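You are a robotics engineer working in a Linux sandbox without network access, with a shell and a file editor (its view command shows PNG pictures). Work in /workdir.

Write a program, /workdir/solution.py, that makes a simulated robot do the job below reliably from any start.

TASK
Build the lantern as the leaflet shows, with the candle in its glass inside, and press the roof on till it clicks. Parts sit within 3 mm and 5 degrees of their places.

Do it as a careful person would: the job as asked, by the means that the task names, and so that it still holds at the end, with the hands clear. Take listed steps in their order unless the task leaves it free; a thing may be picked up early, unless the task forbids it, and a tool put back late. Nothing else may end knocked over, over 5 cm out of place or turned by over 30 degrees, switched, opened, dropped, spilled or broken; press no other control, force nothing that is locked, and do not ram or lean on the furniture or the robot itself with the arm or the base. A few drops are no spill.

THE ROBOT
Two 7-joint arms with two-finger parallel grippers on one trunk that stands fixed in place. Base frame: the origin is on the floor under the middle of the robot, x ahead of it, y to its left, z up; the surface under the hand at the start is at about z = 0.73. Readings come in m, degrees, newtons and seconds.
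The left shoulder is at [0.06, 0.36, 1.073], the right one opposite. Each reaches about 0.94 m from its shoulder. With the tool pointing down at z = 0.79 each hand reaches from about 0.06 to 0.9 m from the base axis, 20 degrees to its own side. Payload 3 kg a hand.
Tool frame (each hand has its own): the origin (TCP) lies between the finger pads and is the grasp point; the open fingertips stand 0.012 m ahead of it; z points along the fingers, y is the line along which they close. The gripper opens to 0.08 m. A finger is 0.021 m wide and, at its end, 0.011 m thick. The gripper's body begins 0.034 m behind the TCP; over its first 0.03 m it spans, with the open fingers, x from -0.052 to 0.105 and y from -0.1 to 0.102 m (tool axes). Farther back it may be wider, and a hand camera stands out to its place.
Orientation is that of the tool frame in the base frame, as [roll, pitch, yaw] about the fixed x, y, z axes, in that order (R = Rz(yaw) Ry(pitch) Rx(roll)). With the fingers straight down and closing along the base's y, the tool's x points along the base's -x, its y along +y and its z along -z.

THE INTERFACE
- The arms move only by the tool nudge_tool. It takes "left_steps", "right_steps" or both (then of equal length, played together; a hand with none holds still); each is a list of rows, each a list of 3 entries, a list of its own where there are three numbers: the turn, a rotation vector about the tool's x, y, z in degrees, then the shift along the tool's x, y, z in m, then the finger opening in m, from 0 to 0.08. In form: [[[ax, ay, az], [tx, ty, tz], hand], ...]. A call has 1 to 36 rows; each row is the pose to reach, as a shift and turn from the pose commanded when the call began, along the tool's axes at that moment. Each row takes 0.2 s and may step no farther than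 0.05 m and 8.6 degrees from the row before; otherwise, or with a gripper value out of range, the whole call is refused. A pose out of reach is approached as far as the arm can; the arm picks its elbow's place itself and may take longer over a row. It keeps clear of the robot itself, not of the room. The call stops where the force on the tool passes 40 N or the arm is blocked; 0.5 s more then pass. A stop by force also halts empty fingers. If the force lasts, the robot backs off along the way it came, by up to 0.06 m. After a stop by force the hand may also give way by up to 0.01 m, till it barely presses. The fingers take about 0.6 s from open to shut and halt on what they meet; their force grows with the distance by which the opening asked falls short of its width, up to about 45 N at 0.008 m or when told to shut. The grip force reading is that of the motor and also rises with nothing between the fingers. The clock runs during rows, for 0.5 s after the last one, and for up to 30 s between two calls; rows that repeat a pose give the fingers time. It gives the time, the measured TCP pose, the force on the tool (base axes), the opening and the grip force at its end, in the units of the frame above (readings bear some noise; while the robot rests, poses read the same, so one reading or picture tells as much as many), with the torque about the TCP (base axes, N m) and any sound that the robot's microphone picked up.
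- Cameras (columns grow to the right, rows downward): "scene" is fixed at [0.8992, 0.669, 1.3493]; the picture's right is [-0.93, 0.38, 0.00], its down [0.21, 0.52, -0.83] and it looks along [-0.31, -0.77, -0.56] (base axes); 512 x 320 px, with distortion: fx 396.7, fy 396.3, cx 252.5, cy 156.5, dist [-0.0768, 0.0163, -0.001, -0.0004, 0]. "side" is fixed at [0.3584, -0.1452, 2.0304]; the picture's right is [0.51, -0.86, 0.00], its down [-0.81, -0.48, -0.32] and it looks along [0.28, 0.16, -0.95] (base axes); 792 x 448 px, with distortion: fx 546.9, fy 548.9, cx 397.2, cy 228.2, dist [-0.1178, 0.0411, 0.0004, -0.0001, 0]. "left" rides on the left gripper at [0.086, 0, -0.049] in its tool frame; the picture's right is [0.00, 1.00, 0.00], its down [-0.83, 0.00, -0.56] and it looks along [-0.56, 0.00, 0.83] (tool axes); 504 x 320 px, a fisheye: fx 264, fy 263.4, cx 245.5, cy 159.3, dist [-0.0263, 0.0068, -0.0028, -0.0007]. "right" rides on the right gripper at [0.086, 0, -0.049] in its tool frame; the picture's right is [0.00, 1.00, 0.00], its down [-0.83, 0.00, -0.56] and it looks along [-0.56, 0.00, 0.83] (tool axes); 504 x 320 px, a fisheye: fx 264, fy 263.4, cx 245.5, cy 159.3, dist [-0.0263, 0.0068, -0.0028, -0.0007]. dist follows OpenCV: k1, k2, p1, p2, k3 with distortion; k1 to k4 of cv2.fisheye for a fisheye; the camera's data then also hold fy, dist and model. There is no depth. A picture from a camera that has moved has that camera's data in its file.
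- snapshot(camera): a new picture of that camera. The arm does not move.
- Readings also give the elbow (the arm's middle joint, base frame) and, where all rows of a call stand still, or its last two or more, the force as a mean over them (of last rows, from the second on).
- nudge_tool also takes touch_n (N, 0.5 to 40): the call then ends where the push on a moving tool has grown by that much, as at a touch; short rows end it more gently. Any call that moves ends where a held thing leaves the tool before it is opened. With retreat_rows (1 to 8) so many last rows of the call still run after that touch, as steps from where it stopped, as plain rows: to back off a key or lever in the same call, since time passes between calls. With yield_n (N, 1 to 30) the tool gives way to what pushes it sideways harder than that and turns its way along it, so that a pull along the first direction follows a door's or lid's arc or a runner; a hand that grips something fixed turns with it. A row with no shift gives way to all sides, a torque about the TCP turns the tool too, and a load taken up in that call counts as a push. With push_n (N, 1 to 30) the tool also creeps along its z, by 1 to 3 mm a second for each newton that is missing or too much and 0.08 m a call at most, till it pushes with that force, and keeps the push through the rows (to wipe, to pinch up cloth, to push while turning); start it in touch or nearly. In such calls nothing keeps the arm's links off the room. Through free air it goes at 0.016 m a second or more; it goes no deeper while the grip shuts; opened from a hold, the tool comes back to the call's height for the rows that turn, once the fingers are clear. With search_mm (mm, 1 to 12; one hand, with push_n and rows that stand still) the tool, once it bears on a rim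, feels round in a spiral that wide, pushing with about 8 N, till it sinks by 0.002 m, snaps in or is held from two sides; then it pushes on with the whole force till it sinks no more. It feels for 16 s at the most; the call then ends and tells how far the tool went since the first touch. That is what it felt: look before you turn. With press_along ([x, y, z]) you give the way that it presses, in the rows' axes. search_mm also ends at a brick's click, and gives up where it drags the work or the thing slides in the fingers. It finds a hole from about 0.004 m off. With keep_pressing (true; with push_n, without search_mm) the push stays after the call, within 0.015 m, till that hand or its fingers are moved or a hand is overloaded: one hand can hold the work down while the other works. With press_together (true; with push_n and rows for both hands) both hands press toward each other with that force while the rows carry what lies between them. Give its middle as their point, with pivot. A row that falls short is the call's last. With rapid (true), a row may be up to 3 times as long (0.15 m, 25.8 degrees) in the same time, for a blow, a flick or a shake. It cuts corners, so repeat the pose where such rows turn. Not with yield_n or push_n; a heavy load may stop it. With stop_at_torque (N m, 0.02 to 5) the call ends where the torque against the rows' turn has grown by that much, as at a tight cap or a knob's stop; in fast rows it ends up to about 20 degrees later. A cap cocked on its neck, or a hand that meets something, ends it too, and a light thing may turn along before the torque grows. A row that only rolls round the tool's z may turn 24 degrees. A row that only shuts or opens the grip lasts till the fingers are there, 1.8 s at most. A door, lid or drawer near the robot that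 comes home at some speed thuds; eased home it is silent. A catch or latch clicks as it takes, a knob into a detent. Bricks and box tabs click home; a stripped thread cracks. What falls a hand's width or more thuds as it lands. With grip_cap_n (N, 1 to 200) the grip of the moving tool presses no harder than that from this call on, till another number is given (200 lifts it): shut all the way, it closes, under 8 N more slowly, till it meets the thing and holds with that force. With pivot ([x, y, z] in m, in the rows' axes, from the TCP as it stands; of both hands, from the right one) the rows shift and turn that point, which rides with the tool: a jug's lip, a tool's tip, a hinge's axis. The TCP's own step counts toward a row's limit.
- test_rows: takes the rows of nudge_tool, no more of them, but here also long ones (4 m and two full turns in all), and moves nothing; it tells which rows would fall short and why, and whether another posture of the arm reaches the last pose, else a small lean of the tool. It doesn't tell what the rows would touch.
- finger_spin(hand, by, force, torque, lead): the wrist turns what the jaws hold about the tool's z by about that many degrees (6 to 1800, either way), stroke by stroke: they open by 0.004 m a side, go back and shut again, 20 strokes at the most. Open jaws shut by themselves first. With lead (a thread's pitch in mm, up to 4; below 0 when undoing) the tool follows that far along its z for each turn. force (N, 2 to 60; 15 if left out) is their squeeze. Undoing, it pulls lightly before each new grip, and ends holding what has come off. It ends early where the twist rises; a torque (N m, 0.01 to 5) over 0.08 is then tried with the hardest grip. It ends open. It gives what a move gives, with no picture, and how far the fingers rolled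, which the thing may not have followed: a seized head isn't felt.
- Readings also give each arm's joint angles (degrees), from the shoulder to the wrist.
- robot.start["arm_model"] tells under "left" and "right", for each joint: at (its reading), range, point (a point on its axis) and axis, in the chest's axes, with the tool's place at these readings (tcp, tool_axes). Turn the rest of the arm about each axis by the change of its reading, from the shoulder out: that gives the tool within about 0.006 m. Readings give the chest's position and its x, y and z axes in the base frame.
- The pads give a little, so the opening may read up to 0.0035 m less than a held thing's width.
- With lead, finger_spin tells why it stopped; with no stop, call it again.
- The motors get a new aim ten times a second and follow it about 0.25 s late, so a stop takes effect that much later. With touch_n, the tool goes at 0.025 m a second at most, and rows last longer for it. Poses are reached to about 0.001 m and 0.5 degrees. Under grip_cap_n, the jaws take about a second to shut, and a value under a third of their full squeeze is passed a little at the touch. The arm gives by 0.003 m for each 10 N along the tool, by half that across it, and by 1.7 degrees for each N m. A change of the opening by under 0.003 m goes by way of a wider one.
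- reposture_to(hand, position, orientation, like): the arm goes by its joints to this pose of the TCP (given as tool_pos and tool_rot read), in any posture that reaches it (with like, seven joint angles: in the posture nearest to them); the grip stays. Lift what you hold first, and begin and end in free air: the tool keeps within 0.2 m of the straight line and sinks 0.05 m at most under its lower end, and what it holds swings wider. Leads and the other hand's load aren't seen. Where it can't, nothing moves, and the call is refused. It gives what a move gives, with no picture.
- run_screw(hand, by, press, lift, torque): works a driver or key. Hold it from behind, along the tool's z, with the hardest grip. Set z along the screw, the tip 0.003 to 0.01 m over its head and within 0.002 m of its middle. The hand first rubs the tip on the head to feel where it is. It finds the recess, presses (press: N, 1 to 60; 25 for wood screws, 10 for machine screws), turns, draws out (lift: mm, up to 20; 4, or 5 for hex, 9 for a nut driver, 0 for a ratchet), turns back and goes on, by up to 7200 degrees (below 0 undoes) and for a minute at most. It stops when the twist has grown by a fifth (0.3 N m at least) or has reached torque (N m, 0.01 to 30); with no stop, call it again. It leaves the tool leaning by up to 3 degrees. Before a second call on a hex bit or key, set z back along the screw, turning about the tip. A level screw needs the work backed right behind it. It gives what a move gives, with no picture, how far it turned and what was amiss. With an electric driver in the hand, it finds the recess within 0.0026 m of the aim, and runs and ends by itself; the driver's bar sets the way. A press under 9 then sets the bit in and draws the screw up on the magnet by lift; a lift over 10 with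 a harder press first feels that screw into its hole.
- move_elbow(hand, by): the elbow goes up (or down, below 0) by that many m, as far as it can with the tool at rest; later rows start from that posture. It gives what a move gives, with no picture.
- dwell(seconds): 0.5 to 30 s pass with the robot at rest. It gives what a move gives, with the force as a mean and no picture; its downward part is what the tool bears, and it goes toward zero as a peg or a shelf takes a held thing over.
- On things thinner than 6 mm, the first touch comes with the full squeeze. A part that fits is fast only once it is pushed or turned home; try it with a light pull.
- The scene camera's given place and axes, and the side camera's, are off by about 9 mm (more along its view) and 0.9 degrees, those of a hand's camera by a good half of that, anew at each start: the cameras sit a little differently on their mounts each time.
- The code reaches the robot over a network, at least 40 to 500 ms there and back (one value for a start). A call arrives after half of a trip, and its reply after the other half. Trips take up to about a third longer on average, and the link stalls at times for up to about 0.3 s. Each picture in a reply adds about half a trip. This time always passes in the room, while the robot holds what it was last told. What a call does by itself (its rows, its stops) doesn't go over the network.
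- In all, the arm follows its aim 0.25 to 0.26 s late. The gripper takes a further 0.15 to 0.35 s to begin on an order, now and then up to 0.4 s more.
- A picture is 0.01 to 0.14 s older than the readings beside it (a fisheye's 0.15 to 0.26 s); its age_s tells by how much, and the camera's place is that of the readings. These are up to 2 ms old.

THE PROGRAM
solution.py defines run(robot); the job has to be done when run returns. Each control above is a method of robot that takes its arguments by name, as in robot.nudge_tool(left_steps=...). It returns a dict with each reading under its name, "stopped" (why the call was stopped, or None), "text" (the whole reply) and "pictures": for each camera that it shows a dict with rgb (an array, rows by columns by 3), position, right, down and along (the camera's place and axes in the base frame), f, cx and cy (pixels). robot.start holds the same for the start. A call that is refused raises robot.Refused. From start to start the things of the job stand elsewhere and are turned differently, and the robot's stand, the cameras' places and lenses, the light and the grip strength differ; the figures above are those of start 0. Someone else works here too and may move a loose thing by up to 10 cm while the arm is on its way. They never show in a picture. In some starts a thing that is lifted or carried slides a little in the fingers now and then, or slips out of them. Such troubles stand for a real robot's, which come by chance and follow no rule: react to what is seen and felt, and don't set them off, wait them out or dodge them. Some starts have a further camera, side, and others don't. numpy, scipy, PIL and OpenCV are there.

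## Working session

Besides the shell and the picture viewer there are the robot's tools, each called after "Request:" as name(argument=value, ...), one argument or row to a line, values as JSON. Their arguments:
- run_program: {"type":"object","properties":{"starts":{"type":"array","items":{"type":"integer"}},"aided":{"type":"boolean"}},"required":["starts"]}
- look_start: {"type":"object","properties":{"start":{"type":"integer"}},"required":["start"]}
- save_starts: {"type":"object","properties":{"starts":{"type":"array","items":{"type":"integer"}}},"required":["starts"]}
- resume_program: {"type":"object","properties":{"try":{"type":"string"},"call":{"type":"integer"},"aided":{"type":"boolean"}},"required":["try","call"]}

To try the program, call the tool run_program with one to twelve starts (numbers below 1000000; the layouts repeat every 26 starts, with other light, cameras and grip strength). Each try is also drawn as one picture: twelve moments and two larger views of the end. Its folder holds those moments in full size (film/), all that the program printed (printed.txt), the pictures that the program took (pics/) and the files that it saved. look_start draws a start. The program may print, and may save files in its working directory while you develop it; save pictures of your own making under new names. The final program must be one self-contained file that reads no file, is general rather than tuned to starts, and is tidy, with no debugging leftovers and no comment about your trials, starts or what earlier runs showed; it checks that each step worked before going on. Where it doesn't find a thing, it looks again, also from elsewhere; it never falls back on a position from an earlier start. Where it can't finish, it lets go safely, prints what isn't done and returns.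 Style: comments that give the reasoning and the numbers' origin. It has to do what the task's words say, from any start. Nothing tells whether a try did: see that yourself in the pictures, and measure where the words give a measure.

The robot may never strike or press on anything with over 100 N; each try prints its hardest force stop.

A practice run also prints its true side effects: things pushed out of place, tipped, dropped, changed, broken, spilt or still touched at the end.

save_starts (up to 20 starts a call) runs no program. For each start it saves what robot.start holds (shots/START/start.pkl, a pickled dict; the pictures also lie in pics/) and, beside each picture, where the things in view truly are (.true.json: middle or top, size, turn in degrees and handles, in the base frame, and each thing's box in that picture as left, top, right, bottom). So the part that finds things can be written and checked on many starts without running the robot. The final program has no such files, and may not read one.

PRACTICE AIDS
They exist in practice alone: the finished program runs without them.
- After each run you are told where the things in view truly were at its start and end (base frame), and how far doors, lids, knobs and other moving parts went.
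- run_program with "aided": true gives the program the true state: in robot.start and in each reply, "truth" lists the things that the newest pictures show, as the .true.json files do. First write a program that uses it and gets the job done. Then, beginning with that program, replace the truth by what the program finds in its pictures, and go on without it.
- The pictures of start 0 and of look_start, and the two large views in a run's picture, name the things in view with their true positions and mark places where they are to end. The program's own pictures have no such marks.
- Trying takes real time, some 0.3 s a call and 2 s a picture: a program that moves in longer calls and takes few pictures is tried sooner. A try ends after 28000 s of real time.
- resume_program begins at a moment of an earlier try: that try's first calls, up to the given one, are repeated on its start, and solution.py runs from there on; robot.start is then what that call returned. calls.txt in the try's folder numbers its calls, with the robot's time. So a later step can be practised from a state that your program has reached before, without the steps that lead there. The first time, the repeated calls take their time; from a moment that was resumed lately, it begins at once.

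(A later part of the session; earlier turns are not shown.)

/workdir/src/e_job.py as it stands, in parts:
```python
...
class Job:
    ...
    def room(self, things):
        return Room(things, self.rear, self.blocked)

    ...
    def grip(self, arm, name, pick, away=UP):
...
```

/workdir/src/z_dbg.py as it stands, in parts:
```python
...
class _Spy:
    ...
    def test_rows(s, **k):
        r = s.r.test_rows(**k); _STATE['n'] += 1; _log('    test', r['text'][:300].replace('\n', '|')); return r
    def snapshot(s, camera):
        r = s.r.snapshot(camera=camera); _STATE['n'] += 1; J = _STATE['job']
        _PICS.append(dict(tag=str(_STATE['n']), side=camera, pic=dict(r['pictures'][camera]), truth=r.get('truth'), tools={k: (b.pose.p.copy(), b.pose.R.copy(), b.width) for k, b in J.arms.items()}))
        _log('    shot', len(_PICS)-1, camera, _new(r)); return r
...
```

```bash
cd /workdir; cp -r src old/src_027pre; cat > src/a_head.py <<'E'
"""Builds the lantern in the leaflet's order: the glass into the frame's brass ring, the candle into the glass, the two
red panes, the two green panes, and the roof, which is pressed on till it clicks.

Seeing    The parts' outlines are fitted to the edges in the hand cameras' pictures. The same fit, made on the frame,
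          tells how these cameras really sit on their mounts.
Planning  Every grip on a part is rated by the room that it leaves round the hand. A part that no hand can put straight
          into the lantern is first set down in a better place.
Doing     Each part is measured in the fingers just above the lantern, goes in under a touch limit, and is looked at
          again once it sits. Whatever goes wrong raises Setback: the hands are emptied and the table is looked over anew.

Units are metres, degrees and newtons, and places are in the base frame, unless a comment says otherwise.
"""
import collections
import itertools
import math

import cv2
import numpy as np
from scipy.ndimage import gaussian_filter1d, map_coordinates
from scipy.spatial import ConvexHull, cKDTree
from scipy.spatial.distance import cdist
from scipy.spatial.transform import Rotation

# ---------------------------------------------------------------------------------------------------------- geometry

UP = np.array([0.0, 0.0, 1.0])
MAT_Z = 0.739  # the parts stand on a mat, 9 mm above the table's top at 0.73
SIDE = {"left": 1.0, "right": -1.0}
OTHER = {"left": "right", "right": "left"}
SHOULDER = {side: np.array([0.06, 0.36 * sign, 1.073]) for side, sign in SIDE.items()}  # from the robot's description
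# An idle hand waits in front of its own shoulder and short of the table, out of the other hand's way and view.
PARK = {side: np.array([0.38, 0.42 * sign, 1.0]) for side, sign in SIDE.items()}


def turn(axis, degrees):
    return Rotation.from_euler(axis, degrees, degrees=True).as_matrix()


def unit(v):
    return v / (np.linalg.norm(v, axis=-1, keepdims=True) + 1e-12)


def wrap(degrees, period=360.0):
    return (degrees + period / 2) % period - period / 2


class Pose:
    """A place p and axes R (as columns). In a @ b, b is given in a's frame."""

    def __init__(self, p=(0.0, 0.0, 0.0), R=None):
        self.p = np.array(p, float)
        self.R = np.eye(3) if R is None else R

    def __matmul__(self, other):
        return Pose(self.p + self.R @ other.p, self.R @ other.R)

    def inverse(self):
        return Pose(-self.R.T @ self.p, self.R.T)

    def apply(self, points):
        return np.asarray(points) @ self.R.T + self.p

    def local(self, points):
        return (np.asarray(points) - self.p) @ self.R

    def raised(self, dz):
        return Pose(self.p + dz * UP, self.R)

    def at_height(self, z):
        return self.raised(z - self.p[2])

    @property
    def yaw(self):
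        return math.degrees(math.atan2(self.R[1, 0] - self.R[0, 1], self.R[0, 0] + self.R[1, 1]))

    @property
    def tilt(self):
        return math.degrees(math.acos(np.clip(self.R[2, 2], -1, 1)))


def hand_axes(yaw, lean=0.0):
    """Tool axes with the fingers down, leaning about their closing line (at yaw 0, above 0 points them ahead)."""
    return turn("z", yaw) @ turn("y", -lean) @ np.diag([-1.0, 1.0, -1.0])


def hand_yaw(R):
    return np.degrees(np.arctan2(-R[..., 0, 1], R[..., 1, 1]))
E
cat > src/b_see.py <<'E'
# ------------------------------------------------------------------------------------- the parts, and fitting them

# A hand camera's nominal place in the tool frame, from the robot's description; its axes are right, down and along.
MOUNT = Pose([0.086, 0.0, -0.049], turn("y", -34.2) @ turn("z", 90))


def block(xs, ys, zs):
    return np.array(list(itertools.product(xs, ys, zs)), float)


def circle(radius, z, n=40):
    a = np.arange(n) * 2 * math.pi / n
    return np.column_stack([radius * np.cos(a), radius * np.sin(a), np.full(n, z)])


def turned(*profile):
    """Corners of a round body, from pairs of radius and height."""
    return np.vstack([circle(r, z) for r, z in profile])


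def squared(*profile):
    """Corners of a square body, from pairs of half side and height."""
    return np.vstack([block((-h, h), (-h, h), (z,)) for h, z in profile])


# Each part as convex pieces of one colour, with the origin in the middle of its underside. The sizes are the kit's,
# measured from close pictures. Only pieces with a clear edge are listed: of the striped candle, its red upper half.
POST_TOP = 0.102
POSTS = [np.vstack([block((0.0321 * i, 0.046 * i), (0.0321 * j, 0.046 * j), (0.011, 0.098)),
                    block((0.0321 * i, 0.0452 * i), (0.0321 * j, 0.0452 * j), (POST_TOP,))])
         for i in (-1, 1) for j in (-1, 1)]
PLATE = np.vstack([block((-a, a), (-b, b), (0.0036, 0.011)) for a, b in ((0.052, 0.0507), (0.0507, 0.052))])
SHAPES = {
    "frame": [("dark", piece) for piece in [PLATE] + POSTS],
    "glass": [("amber", turned((0.0215, 0.0013), (0.0219, 0.0403)))],
    "candle": [("red", turned((0.0171, 0.0205), (0.0171, 0.0515), (0.0162, 0.0525)))],
    "red": [("red", block((-0.0355, 0.0355), (-0.0015, 0.0015), (0.0, 0.089)))],
    "green": [("green", block((-0.0355, 0.0355), (-0.0015, 0.0015), (0.0, 0.089)))],
    "roof": [("dark", squared((0.0499, 0.0), (0.0519, 0.0067), (0.0519, 0.0093), (0.042, 0.012))),
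             ("dark", squared((0.042, 0.012), (0.012, 0.038))),
             ("brass", turned((0.01, 0.0453), (0.01, 0.058), (0.006, 0.062)))],
    "rack": [("wood", block((-0.046, 0.046), (-0.099, 0.099), (0.0, 0.017)))],
}
FOOT = turned((0.0171, 0.0), (0.0171, 0.0102))  # the candle's green foot, which tells the ends of a lying one apart
RIM = (0.0193, 0.0219, 0.0403)  # inner radius, outer radius and height of the glass's rim, which shows as a dark line
CLASSES = ("mat", "dark", "red", "green", "brass", "amber", "rim")
# The step in each of View.channels that counts as a full edge: well above the grain, well below a part against the mat.
CONTRAST = {"dark": 0.12, "rim": 0.12, "red": 0.15, "green": 0.08, "amber": 0.06, "brass": 0.15}


def hand_outline(tool, opening):
    """Convex pieces of a gripper that may hide things: each finger's tip and root, and last the body."""
    finger = [(0.0, 0.015, 0.011), (0.0, 0.017, -0.01)], [(0.0, 0.017, -0.008), (0.012, 0.045, -0.034)]
    pieces = [np.vstack([block((-0.0105, 0.0105), (s * (opening / 2 + a), s * (opening / 2 + b)), (z,))
                         for a, b, z in piece]) for s in (-1, 1) for piece in finger]
    return [tool.apply(piece) for piece in pieces + [block((-0.032, 0.032), (-0.102, 0.102), (-0.034, -0.1))]]


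class View:
    """One picture of a hand camera (eye is its Arm), split into channels in which the parts stand out from the mat."""

    def __init__(self, eye, picture, tool, hands):
        self.eye, self.lens, self.tool, self.hands = eye, picture, tool, hands
        rgb = picture["rgb"].astype(np.float32)
        # Cast and brightness differ between cameras, so colours are taken relative to the mat, which becomes (1, 1, 1).
        if eye.cast is None:
            eye.cast = self.mat_colour(rgb)
        rgb /= eye.cast
        r, g, b = rgb.transpose(2, 0, 1)
        grey = (abs(r - g) < 0.04 * g) & (abs(b - g) < 0.04 * g)
        r, g, b = rgb.transpose(2, 0, 1) / (np.percentile(g[grey], 70) if grey.mean() > 0.05 else 170.0)
        amber = (r - b) / (r + b + 0.1)
        red = (r - g) / (r + g + 0.1)
        # Blur mixes light, not grey values: the usual gamma of 2.2 is undone wherever an edge has to lie true.
        self.linear = [r ** 2.2, g ** 2.2, b ** 2.2]
        self.channels = {"dark": -np.minimum(g, 1.3) ** 2.2, "rim": -np.minimum(g, 1.2), "red": red, "green": -red,
                         "amber": np.minimum(amber, 0.2), "brass": amber}
        # Rough masks in the order of CLASSES, and one of all pixels. Each limit lies between a part's colour and the mat's.
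        plain = (abs(red) < 0.04) & (abs(amber) < 0.045)
        line = cv2.morphologyEx(np.minimum(g, 1.0), cv2.MORPH_BLACKHAT, np.ones((7, 7)))
        self.classes = np.dstack([plain & (g > 0.6), (abs(red) < 0.08) & (abs(amber) < 0.1) & (g < 0.56), red > 0.25,
                                  red < -0.08, (amber > 0.27) & (red < 0.2), (amber > 0.045) & (amber < 0.25) & (g > 0.55),
                                  cv2.dilate(line, np.ones((3, 3))) > 0.1, g >= 0])

    def mat_colour(self, rgb):
        """The mat is the bright and least warm surface on the table ahead; the rest is wood or parts."""
        u, v, seen = self.pixels(block(np.arange(0.62, 0.88, 0.01), np.arange(-0.3, 0.3, 0.01), (MAT_Z,)) - self.pose.p)
        c = rgb[v[seen].astype(int), u[seen].astype(int)]
        c = c[c[:, 1] > 0.75 * np.percentile(c[:, 1], 80)]
        warm = c[:, 0] / c[:, 2]
        c = np.median(c[warm < 1.1 * np.percentile(warm, 20)], 0)
        return c / c[1]

    @property
    def pose(self):
        return self.tool @ self.eye.mount

    def pixels(self, rays):
        """Column and row of each ray by OpenCV's fisheye model, and whether it is in the picture."""
        x, y, z = np.moveaxis(rays @ self.pose.R, -1, 0)
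        r = np.hypot(x, y) + 1e-12
        angle = np.arctan2(r, z)
        scale = angle / r * np.polyval([*self.lens["dist"][::-1], 1.0], angle ** 2)
        u, v = self.lens["cx"] + self.lens["f"] * scale * x, self.lens["cy"] + self.lens["fy"] * scale * y
        rows, columns = self.lens["rgb"].shape[:2]
        return u, v, (angle < 1.0) & (u > 1) & (u < columns - 2) & (v > 1) & (v < rows - 2)


def outline(vertices, eye):
    """The silhouette of a convex piece: its corners in order, and each side's outward normal, square to the view."""
    rays = vertices - eye
    ahead = unit(unit(rays).mean(0))
    a = unit(np.cross(ahead, [0.31, 0.57, 0.76]))  # any direction will do that no camera looks along
    flat = rays @ np.column_stack([a, np.cross(ahead, a)]) / np.maximum(rays @ ahead, 1e-4)[:, None]
    loop = vertices[cv2.convexHull(flat.astype(np.float32), returnPoints=False)[:, 0]]
    normals = unit(np.cross(loop - eye, np.roll(loop, -1, 0) - eye))
    return loop, normals * -np.sign(normals @ ahead)[:, None]


def covers(vertices, eye, rays, margin):
    """Which rays meet a convex piece, widened by margin (radians)."""
    return (rays @ outline(vertices, eye)[1].T).max(-1) < margin


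def contour(name, pose, view, others):
    """Yields colour, points and normals, a point to every 3 pixels of the part's outline where an edge should show."""
    eye, pixel = view.pose.p, 1 / view.lens["f"]
    pieces = [(colour, pose.apply(vertices)) for colour, vertices in SHAPES[name]]
    if name == "candle" and pose.tilt > 45:
        pieces.append(("green", pose.apply(FOOT)))
    curves = [(colour, vertices, 1.0) for colour, vertices in pieces]
    if name == "glass" and pose.local(eye)[2] > RIM[2] + 0.01:
        curves += [("rim", pose.apply(circle(r, RIM[2])), sign) for r, sign in ((RIM[0], -1.0), (RIM[1], 1.0))]
    for colour, vertices, sign in curves:
        loop, normals = outline(vertices, eye)
        ends = np.roll(loop, -1, 0)
        run = np.r_[0, np.cumsum(np.linalg.norm(unit(ends - eye) - unit(loop - eye), axis=1))]
        at = np.arange(0.5 * pixel, run[-1], 3 * pixel)
        k = np.searchsorted(run, at) - 1
        t = (at - run[k]) / (run[k + 1] - run[k])
        near, far = np.linalg.norm(loop[k] - eye, axis=1), np.linalg.norm(ends[k] - eye, axis=1)
        t = t * near / (t * near + (1 - t) * far)  # from a share of the angle to a share of the side's length
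        points, normals = loop[k] + t[:, None] * (ends[k] - loop[k]), sign * normals[k]
        rays, distance = unit(points - eye), np.linalg.norm(points - eye, axis=1)
        keep = view.pixels(rays)[2]
        if name in ("red", "green") and pose.tilt < 20:
            keep &= points[:, 2] > MAT_Z + 0.021  # a standing pane's foot is hidden in the rack or in the frame
        # No edge shows against a piece of like colour, nor behind something nearer.
        for other, body in pieces:
            if body is not vertices and colour != "rim" and (other == colour or colour == "dark"):
                keep &= ~covers(body, eye, rays + 2 * pixel * normals, 0.0) & ~covers(body, eye, rays, -0.3 * pixel)
        for other, body in others + [("dark", piece) for piece in view.hands]:
            hides = (distance > np.linalg.norm(body.mean(0) - eye)) | (other == colour) | (colour in ("dark", "rim"))
            keep &= ~(hides & covers(body, eye, rays, 2.5 * pixel))
        yield colour, points[keep], normals[keep]


def across(image, view, points, normals, offsets):
    """Samples an image across the outline, at offsets in pixels (outward is positive)."""
    rays = unit(points - view.pose.p)[:, None] + offsets[..., None] / view.lens["f"] * normals[:, None]
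    u, v, _ = view.pixels(rays)
    return map_coordinates(image, [v, u], order=1, mode="nearest")


def edges(name, pose, view, others, window):
    """Looks for an edge within window pixels of each outline point. Gives the points, their normals (in pixels a metre),
    the steps at each half pixel, the best edge's offset in pixels, and its strength from 0 to 1."""
    s = np.arange(-window - 1, window + 1.25, 0.5)
    found = []
    for colour, points, normals in contour(name, pose, view, others):
        values = across(view.channels[colour], view, points, normals, s)
        steps = (values[:, :-4] - values[:, 4:]) / CONTRAST[colour]
        a, b, c = steps[:, :-2], steps[:, 1:-1], steps[:, 2:]
        merit = ((b >= a) & (b > c)) * np.sqrt(np.maximum(b, 0)) * np.exp(-0.5 * (s[3:-3] / window) ** 2)
        i, k = np.arange(len(steps)), merit.argmax(1)
        a, b, c = a[i, k], b[i, k], c[i, k]
        offset = s[k + 3] + 0.25 * np.clip((a - c) / np.minimum(a - 2 * b + c, -1e-9), -1, 1)  # a parabola's peak
        if colour in ("red", "green"):
            # In a colour ratio the brighter side spreads. The true edge is where the light is half of each side's.
            strip = np.stack([across(plane, view, points, normals, offset[:, None] + np.linspace(-2, 3, 11))
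                              for plane in view.linear], -1)
            strip -= strip[:, :1]
            outside = (strip * strip[:, -1:]).sum(-1) / ((strip[:, -1:] ** 2).sum(-1) + 1e-9)
            offset += np.clip(3.25 - 0.5 * np.clip(outside, 0, 1).sum(1), -1.0, 1.5)
        scale = view.lens["f"] / np.linalg.norm(points - view.pose.p, axis=1)
        found.append((points, normals * scale[:, None], steps, offset, np.clip(b, 0, 1) * (merit[i, k] > 0)))
    return [np.concatenate(column) for column in zip(*found)]


def lever(points, normals, axes):
    """By how many pixels each outline point moves for a shift along, and a turn about, each of the axes."""
    return np.hstack([normals @ axes.R, np.cross(points - axes.p, normals) @ axes.R])


def moved(pose, axes, twist):
    return axes @ Pose(twist[:3], Rotation.from_rotvec(twist[3:]).as_matrix()) @ axes.inverse() @ pose


def fit(name, start, views, others, spread, axes=None, eyes=()):
    """Fits a part's pose to the views. Gives it with its quality: the share of the outline with an edge within a pixel.

    spread tells how far start may be off: three shifts in mm and three turns in degrees, in axes (the part's own if
    left out). others are the pieces that may hide it. The mounts of eyes are fitted along with it; the robot's
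    description has them off by about 4 mm (more along the view) and half a degree (0.008 radians).
    """
    axes = axes or start
    loose_mount = [0.004, 0.004, 0.008, 0.008, 0.008, 0.008]
    sigma = np.r_[np.array(spread[:3]) / 1000, np.radians(spread[3:]), loose_mount * len(eyes)]
    mounts, x = [eye.mount for eye in eyes], np.zeros(len(sigma))
    if not eyes:
        # A random search from coarse to fine, so that the outline does not lock on a neighbouring edge. It reads a
        # table of the steps within 24 pixels of each point: 99 columns of half a pixel, with no offset in column 49.
        points, normals, steps, _, _ = map(np.concatenate, zip(*(edges(name, start, v, others, 24) for v in views)))
        if len(points) < 12:
            return start, 0.0
        J, steps = lever(points, normals, axes), np.pad(np.tanh(np.maximum(steps, 0)), ((0, 0), (1, 1)))
        random = np.random.default_rng(0)
        pool = random.normal(size=(600, 6)) * 1.3
        for blur, scatter in ((4.0, 0.3), (2.0, 0.12), (1.0, 0.05), (0.5, 0.0)):
            table = gaussian_filter1d(steps, blur, axis=1)
            k = np.clip(np.rint(2 * (pool * sigma) @ J.T).astype(int) + 49, 0, 98)
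            score = table[np.arange(len(J)), k].mean(1) - 0.002 * (pool ** 2).sum(1)
            best = pool[np.argsort(-score)[:20]]
            pool = np.vstack([best, np.repeat(best, 20, 0) + scatter * random.normal(size=(400, 6))])
        x = best[0] * sigma
    # Least squares in shrinking windows. Far-off edges lose weight, and all count 0.3, as neighbours err alike.
    for window in (14, 10, 7, 5, 3, 2, 2) if eyes else (3, 2, 2):
        pose, rows, offsets, weights = moved(start, axes, x[:6]), [], [], []
        for view in views:
            points, normals, _, offset, weight = edges(name, pose, view, others, window)
            rows.append(np.hstack([lever(points, normals, axes)]
                                  + [-lever(points, normals, view.pose) * (view.eye is eye) for eye in eyes]))
            offsets.append(offset)
            weights.append(weight)
        J, offset, weight = np.concatenate(rows), np.concatenate(offsets), np.concatenate(weights)
        step = np.zeros(len(x))
        for _ in range(6):
            w = 0.3 * weight / (1 + ((offset - J @ step) / (0.25 * window)) ** 2)
            step = np.linalg.solve(J.T @ (J * w[:, None]) + np.diag(sigma ** -2), J.T @ (w * offset) - x / sigma ** 2)
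        x += step
        for i, eye in enumerate(eyes):
            eye.mount = mounts[i] @ moved(Pose(), Pose(), x[6 + 6 * i:12 + 6 * i])
    return moved(start, axes, x[:6]), float(np.sum(weight * (abs(offset - J @ step) < 1.0)) / (len(J) + 5))
E
cat > src/b_find.py <<'E'
# ------------------------------------------------------------------------------------------- searching the table

# The grid covers all of the table that the hands reach, up to the height of the frame. Its cells are small enough
# for a fit to start from.
CELL, LAYER = 0.003, 0.006
XS, YS, ZS = np.arange(0.46, 1.0, CELL), np.arange(-0.56, 0.5, CELL), MAT_Z + LAYER * np.arange(17)
# For each part: points in its own frame that should show a colour (weight above 0) or, lying just outside it, should not.
SHEET = block((-0.03, -0.015, 0.0, 0.015, 0.03), (0.0,), (0.024, 0.042, 0.06, 0.078, 0.084))
MARGIN = np.vstack([block((-0.044, 0.044), (0.0,), (0.042, 0.06, 0.078)), block((-0.03, 0.0, 0.03), (0.0,), (0.098,))])
PROBES = {
    "frame": [("dark", 0.4, block((-0.04, 0.0, 0.04), (-0.04, 0.0, 0.04), (0.012,))),
              ("dark", 0.6, block((-0.039, 0.039), (-0.039, 0.039), (0.06, 0.078, 0.096))),
              ("dark", -0.5, squared((0.07, 0.012))), ("dark", -0.3, block((-0.07, 0.07), (0.0,), (0.012,)))],
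    "roof": [("dark", 0.6, np.vstack([squared((0.043, 0.012), (0.025, 0.024)), circle(0.043, 0.012, 4)])),
             ("brass", 0.4, circle(0.003, 0.054, 4)), ("dark", -0.4, circle(0.068, 0.006, 4))],
    "candle": [("red", 1.0, np.vstack([circle(0.011, z, 6) for z in (0.03, 0.048)])),
               ("red", -1.0, circle(0.03, 0.042, 8)), ("green", 0.3, circle(0.011, 0.006, 6))],
    "glass": [("amber", 0.4, circle(0.008, 0.024, 6)), ("rim", 0.6, circle(0.0206, 0.0403, 20)),
              ("rim", -0.3, circle(0.032, 0.0403, 20))],
    "red": [("red", 1.0, SHEET), ("red", -0.4, MARGIN)],
    "green": [("green", 1.0, SHEET), ("green", -0.4, MARGIN)],
}


def colour_volume(views):
    """For each colour class and cell, the share of the views that show it there. Only inside a part do all agree."""
    sums = np.zeros((len(ZS), len(XS), len(YS), len(CLASSES) + 1), np.float32)
    cells = np.dstack([*np.meshgrid(XS, YS, indexing="ij"), np.zeros(sums.shape[1:3])])
    for view in views:
        for layer, z in zip(sums, ZS):
            u, v, seen = view.pixels(cells + z * UP - view.pose.p)
            layer[seen] += view.classes[np.rint(v[seen]).astype(int), np.rint(u[seen]).astype(int)]
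    return dict(zip(CLASSES, np.moveaxis(sums[..., :-1] / (sums[..., -1:] + 0.5), -1, 0).copy()))


def upright(name):
    """The postures in which a part may stand, leaving out those that look alike."""
    square = range(-45, 45, 15)
    yaws = {"frame": square, "roof": square, "glass": [0], "candle": [0]}.get(name, range(-90, 90, 10))
    return [Pose(R=turn("z", yaw)) for yaw in yaws]


def fallen(name):
    """The postures in which a part may lie: on its side in any direction, or anyhow, with its lowest corner on the mat."""
    corners = np.vstack([vertices for _, vertices in SHAPES[name]] + [[0.0, 0.0, 0.0]])
    level = [turn("z", yaw) @ turn("x", 90) for yaw in range(0, 360, 15)]
    return [Pose(-R @ corners.mean(0) * [1, 1, 0] - (corners @ R[2]).min() * UP, R)
            for R in level + list(Rotation.random(400, 0).as_matrix())]


def candidates(name, volume, allowed, postures, count, per_place=1):
    """Yields the poses that match the part's probes best, from count places at least 5 cells apart."""
    scores = np.zeros((len(postures), *allowed.shape), np.float32)
    for score, posture in zip(scores, postures):
        for colour, weight, points in PROBES[name]:
            for i, j, k in np.rint(posture.apply(points) / (CELL, CELL, LAYER)).astype(int):
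                score += weight / len(points) * np.roll(volume[colour][np.clip(k, 0, len(ZS) - 1)], (-i, -j), (0, 1))
    scores *= allowed
    for _ in range(count):
        _, i, j = np.unravel_index(scores.argmax(), scores.shape)
        i, j = max(i - 5, 0), max(j - 5, 0)
        place = scores[:, i:i + 11, j:j + 11]
        for k in np.argsort(-place.max((1, 2)))[:per_place]:
            di, dj = np.unravel_index(place[k].argmax(), place[k].shape)
            yield Pose([XS[i + di], YS[j + dj], MAT_Z]) @ postures[k]
        place[:] = 0


def mat_cells(volume):
    """The cells of the mat: the hull of the largest patch of its colour, since parts hide some of it."""
    plain = cv2.morphologyEx((volume["mat"][0] > 0.45).astype(np.uint8), cv2.MORPH_OPEN, np.ones((3, 3)))
    _, labels, stats, _ = cv2.connectedComponentsWithStats(plain)
    cells = np.argwhere(labels == 1 + stats[1:, cv2.CC_STAT_AREA].argmax())[:, ::-1].astype(np.int32)
    return cv2.fillConvexPoly(np.zeros_like(plain), cv2.convexHull(cells), 1)
E
cat > src/d_plan.py <<'E'
# ----------------------------------------------------------------------------------------------- choosing a grip

# symmetries   turns after which the part fits just as well
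# grips        tool poses, in the part's frame, with which it can go into the lantern
# other_grips  those with which it can be moved about on the mat, or stood up again
# width        between the pads when it is held; opening: of the fingers on the way to it; squeeze: the grip's cap
# radius       of the room that it takes up on the mat
# drop         how far above its seat it is let go. The gripper's body, 0.034 behind the TCP, does not pass the posts,
#              so within the frame the TCP stays 0.069 above the mat: seat height + drop + grip height.
# entry        the height of its underside above the mat from which it is lowered slowly, just over what it has to enter
Kind = collections.namedtuple("Kind", "symmetries grips other_grips width opening squeeze radius drop entry")
# pick is the tool's pose on the part as it stands; the part is put down at target, with the tool at target @ grip.
Plan = collections.namedtuple("Plan", "score side pick grip target")


def grasp(height, lean=0, yaw=0):
    return Pose(height * UP, hand_axes(yaw, lean))


def spins(step):
    return [Pose(R=turn("z", yaw)) for yaw in range(0, 360, step)]


def leaning(*heights):
    return [grasp(height, lean) for height in heights for lean in range(-90, 91, 5)]


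# A pane is pinched 18 mm below its top edge, or 10 mm where its neighbours leave no more room.
PINCHES = [grasp(height, lean) for height in (0.071, 0.079) for lean in range(-30, 31, 5)]
# The roof is held by its round knob; a leaning hand grips higher, to keep the fingertips off the slopes.
KNOB_GRIPS = [grasp(0.053 + 0.003 * (abs(lean) > 10), lean, yaw) for lean in range(-55, 56, 5) for yaw in range(0, 90, 5)]
PANE = Kind(spins(180) + [Pose(0.089 * UP, turn(axis, 180)) for axis in "xy"], PINCHES, PINCHES,
            width=0.003, opening=0.03, squeeze=200, radius=0.036, drop=0.0, entry=0.107)
KINDS = {
    # The glass is thin, so it gets little more than half of the full squeeze; a cap of 200 means none.
    "glass": Kind(spins(5), [grasp(0.038)], leaning(0.028, 0.038) + [grasp(0.014, lean) for lean in (-140, 140)],
                  width=0.043, opening=0.058, squeeze=25, radius=0.022, drop=0.019, entry=0.036),
    "candle": Kind(spins(5), [grasp(0.047)], leaning(0.037, 0.047),
                   width=0.034, opening=0.048, squeeze=200, radius=0.017, drop=0.005, entry=0.065),
    "red": PANE,
    "green": PANE,
    "roof": Kind(spins(90), KNOB_GRIPS, KNOB_GRIPS,
                 width=0.02, opening=0.04, squeeze=200, radius=0.066, drop=0.0, entry=0.107),
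    # The frame is only ever slid, by the top of one post; its grip is given from that post's foot.
    "frame": Kind(spins(90), [grasp(0.094)], [],
                  width=0.014, opening=0.034, squeeze=200, radius=0.055, drop=0.0, entry=0.0),
}
ROUND = ("glass", "candle")
STAND_OFF = 0.05  # a hand comes to a grip, and leaves it, along a straight line of this length
NO_PLAN = Plan(-np.inf, None, None, None, None)


def skin(name):
    """Points on a part's edges and faces, about 6 mm apart, to measure clearances against."""
    points = []
    for _, vertices in SHAPES[name]:
        for a, b in {(a, b) for face in ConvexHull(vertices).simplices for a in face for b in face if a < b}:
            points.append(np.linspace(vertices[a], vertices[b], 2 + int(np.linalg.norm(vertices[a] - vertices[b]) / 0.006)))
    return np.unique(np.round(np.vstack(points), 3), axis=0)


SKINS = {name: skin(name) for name in SHAPES}
SKINS["candle"] = np.vstack([SKINS["candle"], circle(0.017, 0.0, 12), [[0.0, 0.0, 0.061]]])  # its foot and its wick
SKINS["rack"] = np.vstack([SKINS["rack"], block(np.linspace(-0.046, 0.046, 14), np.linspace(-0.099, 0.099, 29), (0.017,))])


def hand_spheres(opening):
    """The hand as spheres (x, y, z, radius) in the tool frame, after the robot's description and pictures of it."""
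    body = [(0.0, 0.058, -0.073, 0.051), (0.0, -0.057, -0.081, 0.051)]
    body += [(0.0, y, -0.065, 0.032) for y in np.linspace(-0.072, 0.072, 7)]
    body += [(x, y, -0.04, 0.008) for x in (-0.026, 0.026) for y in np.linspace(-0.096, 0.096, 17)]
    body += [(x, y, -0.044, 0.012) for x in (-0.008, 0.008) for y in (-0.092, 0.092)]
    body += [(-0.046, y, -0.051, 0.0085) for y in (-0.014, -0.005, 0.005, 0.014)] + [(-0.036, 0.0, -0.068, 0.022)]
    camera = [(0.094, 0.0, -0.073, 0.026), (0.055, 0.0, -0.09, 0.023)]
    wrist = [(0.0, 0.0, -0.12, 0.055), (0.0, 0.0, -0.17, 0.07), (0.0, 0.0, -0.22, 0.07), (0.0, 0.0, -0.27, 0.07)]
    finger = (0.005, 0.0055, 0.0055, 0.0065), (0.004, 0.007, -0.005, 0.008), (0.0, 0.014, -0.02, 0.011)
    fingers = [(x * i, (opening / 2 + y) * j, z, r) for i in (-1, 1) for j in (-1, 1) for x, y, z, r in finger]
    return np.unique(body + camera + wrist + fingers, axis=0)


def hands_apart(a, b):
    spheres = hand_spheres(0.08)
    return (cdist(a.apply(spheres[:, :3]), b.apply(spheres[:, :3])) - spheres[:, 3] - spheres[:, 3:]).min()


def reach_margin(side, p, R):
    """How far tool poses lie within an arm's reach; below 0 they lie outside it.

    By the arm's model the wrist's pivot is 0.207 behind the TCP and 0.088 off the tool's axis, and at most 0.7194 from
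    the shoulder. The last joint may turn 154 degrees from its middle, which is 45 degrees off; a degree counts as a
    millimetre. The robot keeps its hands about 0.1 apart, so the wrist stays 0.28 from where the other hand waits.
    """
    wrist = p - 0.207 * R[..., :, 2]
    d = wrist - SHOULDER[side]
    along = np.sum(d * R[..., :, 2], -1)
    across = np.sqrt(np.maximum(np.sum(d * d, -1) - along ** 2, 0))
    roll = wrap(hand_yaw(R) - np.degrees(np.arctan2(d[..., 1], d[..., 0])) + 45 * SIDE[side])
    gap = np.linalg.norm((wrist - PARK[OTHER[side]])[..., :2], axis=-1)
    return np.min([0.7194 - np.hypot(across - 0.088, along), 0.001 * (154 - abs(roll)), gap - 0.28], axis=0)


def pair(name, grips, part, target, picks, puts):
    """The hand and grip that serve best both to pick and to put, given Room.rate's scores for either.

    A deep grip lets a part slide further before it falls, so each millimetre of depth is worth 0.6 points.
    """
    total = picks.max(2) + 0.5 * puts.max(2) - 600 * np.array([grip.p[2] for grip in grips])
    s, g = np.unravel_index(total.argmax(), total.shape)
    if not np.isfinite(total[s, g]):
        return NO_PLAN
    first, second = (KINDS[name].symmetries[scores[s, g].argmax()] @ grips[g] for scores in (picks, puts))
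    return Plan(picks[s, g].max(), list(SIDE)[s], part @ first, second, target)


def best_of(*plans):
    return max(plans, key=lambda plan: plan.score)


class Room:
    """The things that a hand has to keep clear of, and the poses in which it has already been stopped."""

    def __init__(self, things, rear, blocked):
        # The leaflet stands just behind the mat's rear edge, 0.27 high and leaning back.
        rise = np.linspace(0.0, 0.27, 15)[:, None]
        leaflet = np.dstack(np.broadcast_arrays(rear + 0.035 + 0.45 * rise, YS[::7], MAT_Z + rise)).reshape(-1, 3)
        self.tree = cKDTree(np.vstack([thing.pose.apply(SKINS[thing.name]) for thing in things] + [leaflet]))
        self.blocked = blocked

    def distance(self, points):
        return self.tree.query(points, distance_upper_bound=0.09)[0]

    def rate(self, name, part, grips, opening=None):
        """Scores each hand, grip and symmetry on a part at this pose: 15 at best, -inf where it cannot be done.

        The clearance counts most: 12 points from 12 mm on, 4 at 4 mm, and below that, where the errors of camera and
        arm may use it up, it falls steeply. Spare reach adds up to 3; a turned or slanting hand costs a little.
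        """
        likes = [part @ symmetry for symmetry in KINDS[name].symmetries]
        axes = np.array([like.R for like in likes])
        R = axes @ np.array([grip.R for grip in grips])[:, None]
        p = np.einsum("sij,gj->gsi", axes, [grip.p for grip in grips]) + [like.p for like in likes]
        # The part also has to be lifted over the posts from there.
        reach = np.array([np.minimum(reach_margin(side, p, R), reach_margin(side, p + 0.11 * UP, R)) for side in SIDE])
        slant = np.degrees(np.arccos(np.clip(-R[..., 2, 2], -1, 1)))
        near = (reach.max(0) > 0.004) & (slant < 63)  # any flatter, and the forearm nears the table
        spheres = hand_spheres(opening or KINDS[name].opening)
        if part.tilt > 6:  # a lying part is approached along the fingers, and that way has to be free too
            spheres = np.vstack([spheres, spheres - [0.0, 0.0, STAND_OFF, 0.0]])
        centres = p[near][:, None] + spheres[:, :3] @ R[near].transpose(0, 2, 1)
        floor = MAT_Z - np.where(spheres[:, 2] > -0.03, 0.005, 0.002)  # the spheres bulge past the hand by about that
        clear = np.full(near.shape, -1.0)
        clear[near] = (np.minimum(self.distance(centres), centres[..., 2] - floor) - spheres[:, 3]).min(1)
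        score = np.interp(clear, (0.0, 0.004, 0.012), (-8, 4, 12)) + 100 * np.minimum(reach, 0.03)
        score -= 0.01 * abs(hand_yaw(R)) + 0.1 * slant
        for tool in self.blocked:  # within 2 cm and about 25 degrees
            score -= 12 * ((np.linalg.norm(p - tool.p, axis=-1) < 0.02) & (np.linalg.norm(R - tool.R, axis=(-2, -1)) < 0.6))
        return np.where((reach > 0.004) & (clear > 0), score, -np.inf)

    def access(self, name, part):
        return self.rate(name, part, KINDS[name].other_grips).max()

    def direct(self, name, part, seat):
        """The best plan that takes a part straight to its seat, where the fingers need 4 mm a side to let go."""
        kind = KINDS[name]
        target = seat.raised(kind.drop)
        puts = self.rate(name, target, kind.grips, kind.width + 0.008)
        return pair(name, kind.grips, part, target, self.rate(name, part, kind.grips), puts)

    def detour(self, name, part, rests, worth):
        """The best plan that sets a part down at one of rests; worth(rest) scores the way on from there.

        It is as good as its tightest step, less 6 points for handling the part twice. Rests are tried from near to
        far, 40 at most, and only while they could still beat the best so far.
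        """
        grips = KINDS[name].other_grips
        picks = self.rate(name, part, grips)
        best, tried = NO_PLAN, 0
        for rest in sorted(rests, key=lambda rest: np.linalg.norm(rest.p - part.p)):
            cost = 6 + 5 * np.linalg.norm(rest.p - part.p)
            if picks.max() + 3 - cost <= best.score or tried == 40:
                break
            if not any(np.isfinite(scores).any() and reach_margin(side, rest.p + 0.15 * UP, hand_axes(0)) > -0.1
                       for side, scores in zip(SIDE, picks)):
                continue
            onward = worth(rest)
            if min(picks.max(), onward) + 1.5 + 0.1 * onward - cost > best.score + 0.5:
                puts, tried = self.rate(name, rest, grips), tried + 1
                plan = pair(name, grips, part, rest, picks, np.where(puts > 0, puts, -np.inf))
                score = min(plan.score, onward, puts.max()) + 0.1 * (puts.max() + onward) - cost
                best = best_of(best, plan._replace(score=score))
        return best
E
cat > src/c_arm.py <<'E'
# ------------------------------------------------------------------------------------------------- moving an arm

class Setback(Exception):
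    """A step did not go as planned; the table is looked over again before the next attempt."""


class OutOfReach(Setback):
    """An arm could not get to where it was sent."""


class Arm:
    """One arm with its gripper and camera. pose is the tool's as measured, aim the one last commanded."""

    def __init__(self, robot, side):
        self.robot, self.side = robot, side
        self.mount, self.cast = MOUNT, None
        self.load = None  # what it carries: the part's name, its pose in the tool frame, and where the tool took it
        self.heard = False  # whether the microphone has picked up a click
        self.read(robot.start)
        self.aim = self.pose
        self.opening = min(self.width, 0.08)

    def read(self, reply):
        self.pose = Pose(reply[self.side + "_tool_pos"],
                         Rotation.from_euler("xyz", reply[self.side + "_tool_rot"], degrees=True).as_matrix())
        self.joints = reply[self.side + "_joint angles"]
        self.width = float(reply[self.side + "_grip_width"])

    def command(self, control, **arguments):
        try:
            reply = control(**arguments)
        except self.robot.Refused as reason:
            raise Setback("a move of the %s arm was refused (%s)" % (self.side, reason)) from None
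        self.read(reply)
        return reply

    def rows(self, way, step, rest):
        """Poses along straight lines through way, at most step and 7.8 degrees apart (a row may take 0.05 and 8.6),
        and the last one rest times more. The hand turns the way round that its last joint allows."""
        poses, last = [], self.aim
        for goal in way:
            yaw0, yaw1 = (wrap(hand_yaw(q.R) + 60 * SIDE[self.side]) - 60 * SIDE[self.side] for q in (last, goal))
            a, b = turn("z", -yaw0) @ last.R, turn("z", -yaw1) @ goal.R
            swing = Rotation.from_matrix(b @ a.T).as_rotvec()
            angle = math.hypot(yaw1 - yaw0, np.degrees(np.linalg.norm(swing)))
            n = max(1, math.ceil(np.linalg.norm(goal.p - last.p) / step), math.ceil(angle / 7.8))
            for t in np.arange(1, n + 1) / n:
                R = turn("z", yaw0 + t * (yaw1 - yaw0)) @ Rotation.from_rotvec(t * swing).as_matrix() @ a
                poses.append(Pose(last.p + t * (goal.p - last.p), R))
            last = goal
        return poses + [last] * rest

    def encode(self, poses):
        steps = [self.aim.inverse() @ q for q in poses]
        return [[Rotation.from_matrix(s.R).as_rotvec(degrees=True).tolist(), s.p.tolist(), float(self.opening)]
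                for s in steps]

    def go(self, *way, opening=None, step=0.045, rest=0, **options):
        """Moves through way. Tells whether a touch (touch_n) ended the move; any other stop is a Setback."""
        if opening is not None:
            self.opening = opening
        poses = self.rows(way or [self.aim], step, rest)
        for i in range(0, len(poses), 36):
            part, first = poses[i:i + 36], self.aim
            reply = self.command(self.robot.nudge_tool, **{self.side + "_steps": self.encode(part)}, **options)
            self.aim = part[-1]
            self.heard |= "snap" in reply["text"] or "click" in reply["text"]
            if reply["stopped"] or "out of reach" in reply["text"]:
                # The next rows count from where the arm stopped; the reply says when that is taken on the row's line.
                self.aim = self.pose
                if "on the row's line" in reply["text"]:
                    line = unit(part[-1].p - first.p)
                    self.aim = Pose(first.p + line * (line @ (self.pose.p - first.p)), part[-1].R)
            if "left the tool" in reply["text"]:
                self.load = None
                raise Setback("the part has slipped from the %s hand" % self.side)
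            if reply["stopped"]:
                if "touch_n" in options:
                    return True
                raise Setback("the %s arm ran into something" % self.side)
            if np.linalg.norm(self.aim.p - part[-1].p) > 0.005:
                raise OutOfReach("the %s arm fell short" % self.side)
            if self.aim is not part[-1]:
                break
        return False

    def can_reach(self, *way):
        reply = self.robot.test_rows(**{self.side + "_steps": self.encode(self.rows(way, 0.15, 0)[::3] + [way[-1]])})
        return "short" not in reply["text"]

    def settle(self, goal, within=0.0005):
        """Poses are reached to about 1 mm but read to 0.1 mm, so the aim is corrected till the reading agrees, to half
        a degree too. Near the goal only 0.7 of the miss is taken, lest the arm overshoot to and fro."""
        for _ in range(6):
            miss = goal.p - self.pose.p
            twist = Rotation.from_matrix(goal.R @ self.pose.R.T).as_rotvec()
            if np.linalg.norm(miss * [1, 1, 0.5]) < within and np.linalg.norm(twist) < 0.008:
                break
            gain = 0.7 if np.linalg.norm(miss) < 0.004 else 1.0
            self.go(Pose(self.aim.p + gain * miss, Rotation.from_rotvec(gain * twist).as_matrix() @ self.aim.R), rest=1)

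    def unwind(self):
        """Joints 1 and 3 can wind up against each other till the elbow swings far out. This turns joint 3 back to 0."""
        self.command(self.robot.move_elbow, hand=self.side, by=0.3)
        swing, pitch, twist, elbow, _, wrist, roll = self.joints
        like = [swing + twist, pitch * math.cos(math.radians(twist)), 0.0, elbow, 0.0, wrist, roll]
        self.command(self.robot.reposture_to, hand=self.side, position=self.aim.p.tolist(), like=like,
                     orientation=Rotation.from_matrix(self.aim.R).as_euler("xyz", degrees=True).tolist())
        self.aim = self.pose

    def look(self, beside=None):
        """Takes a picture; beside is the other arm, if it is in view. A picture is up to 0.26 s old, hence the rest."""
        self.go(rest=2)
        hands = hand_outline(self.pose, self.width)[:-1] + (hand_outline(beside.pose, beside.width) if beside else [])
        return View(self, self.robot.snapshot(camera=self.side)["pictures"][self.side], self.pose, hands)
E
```

```text
(no output)
```

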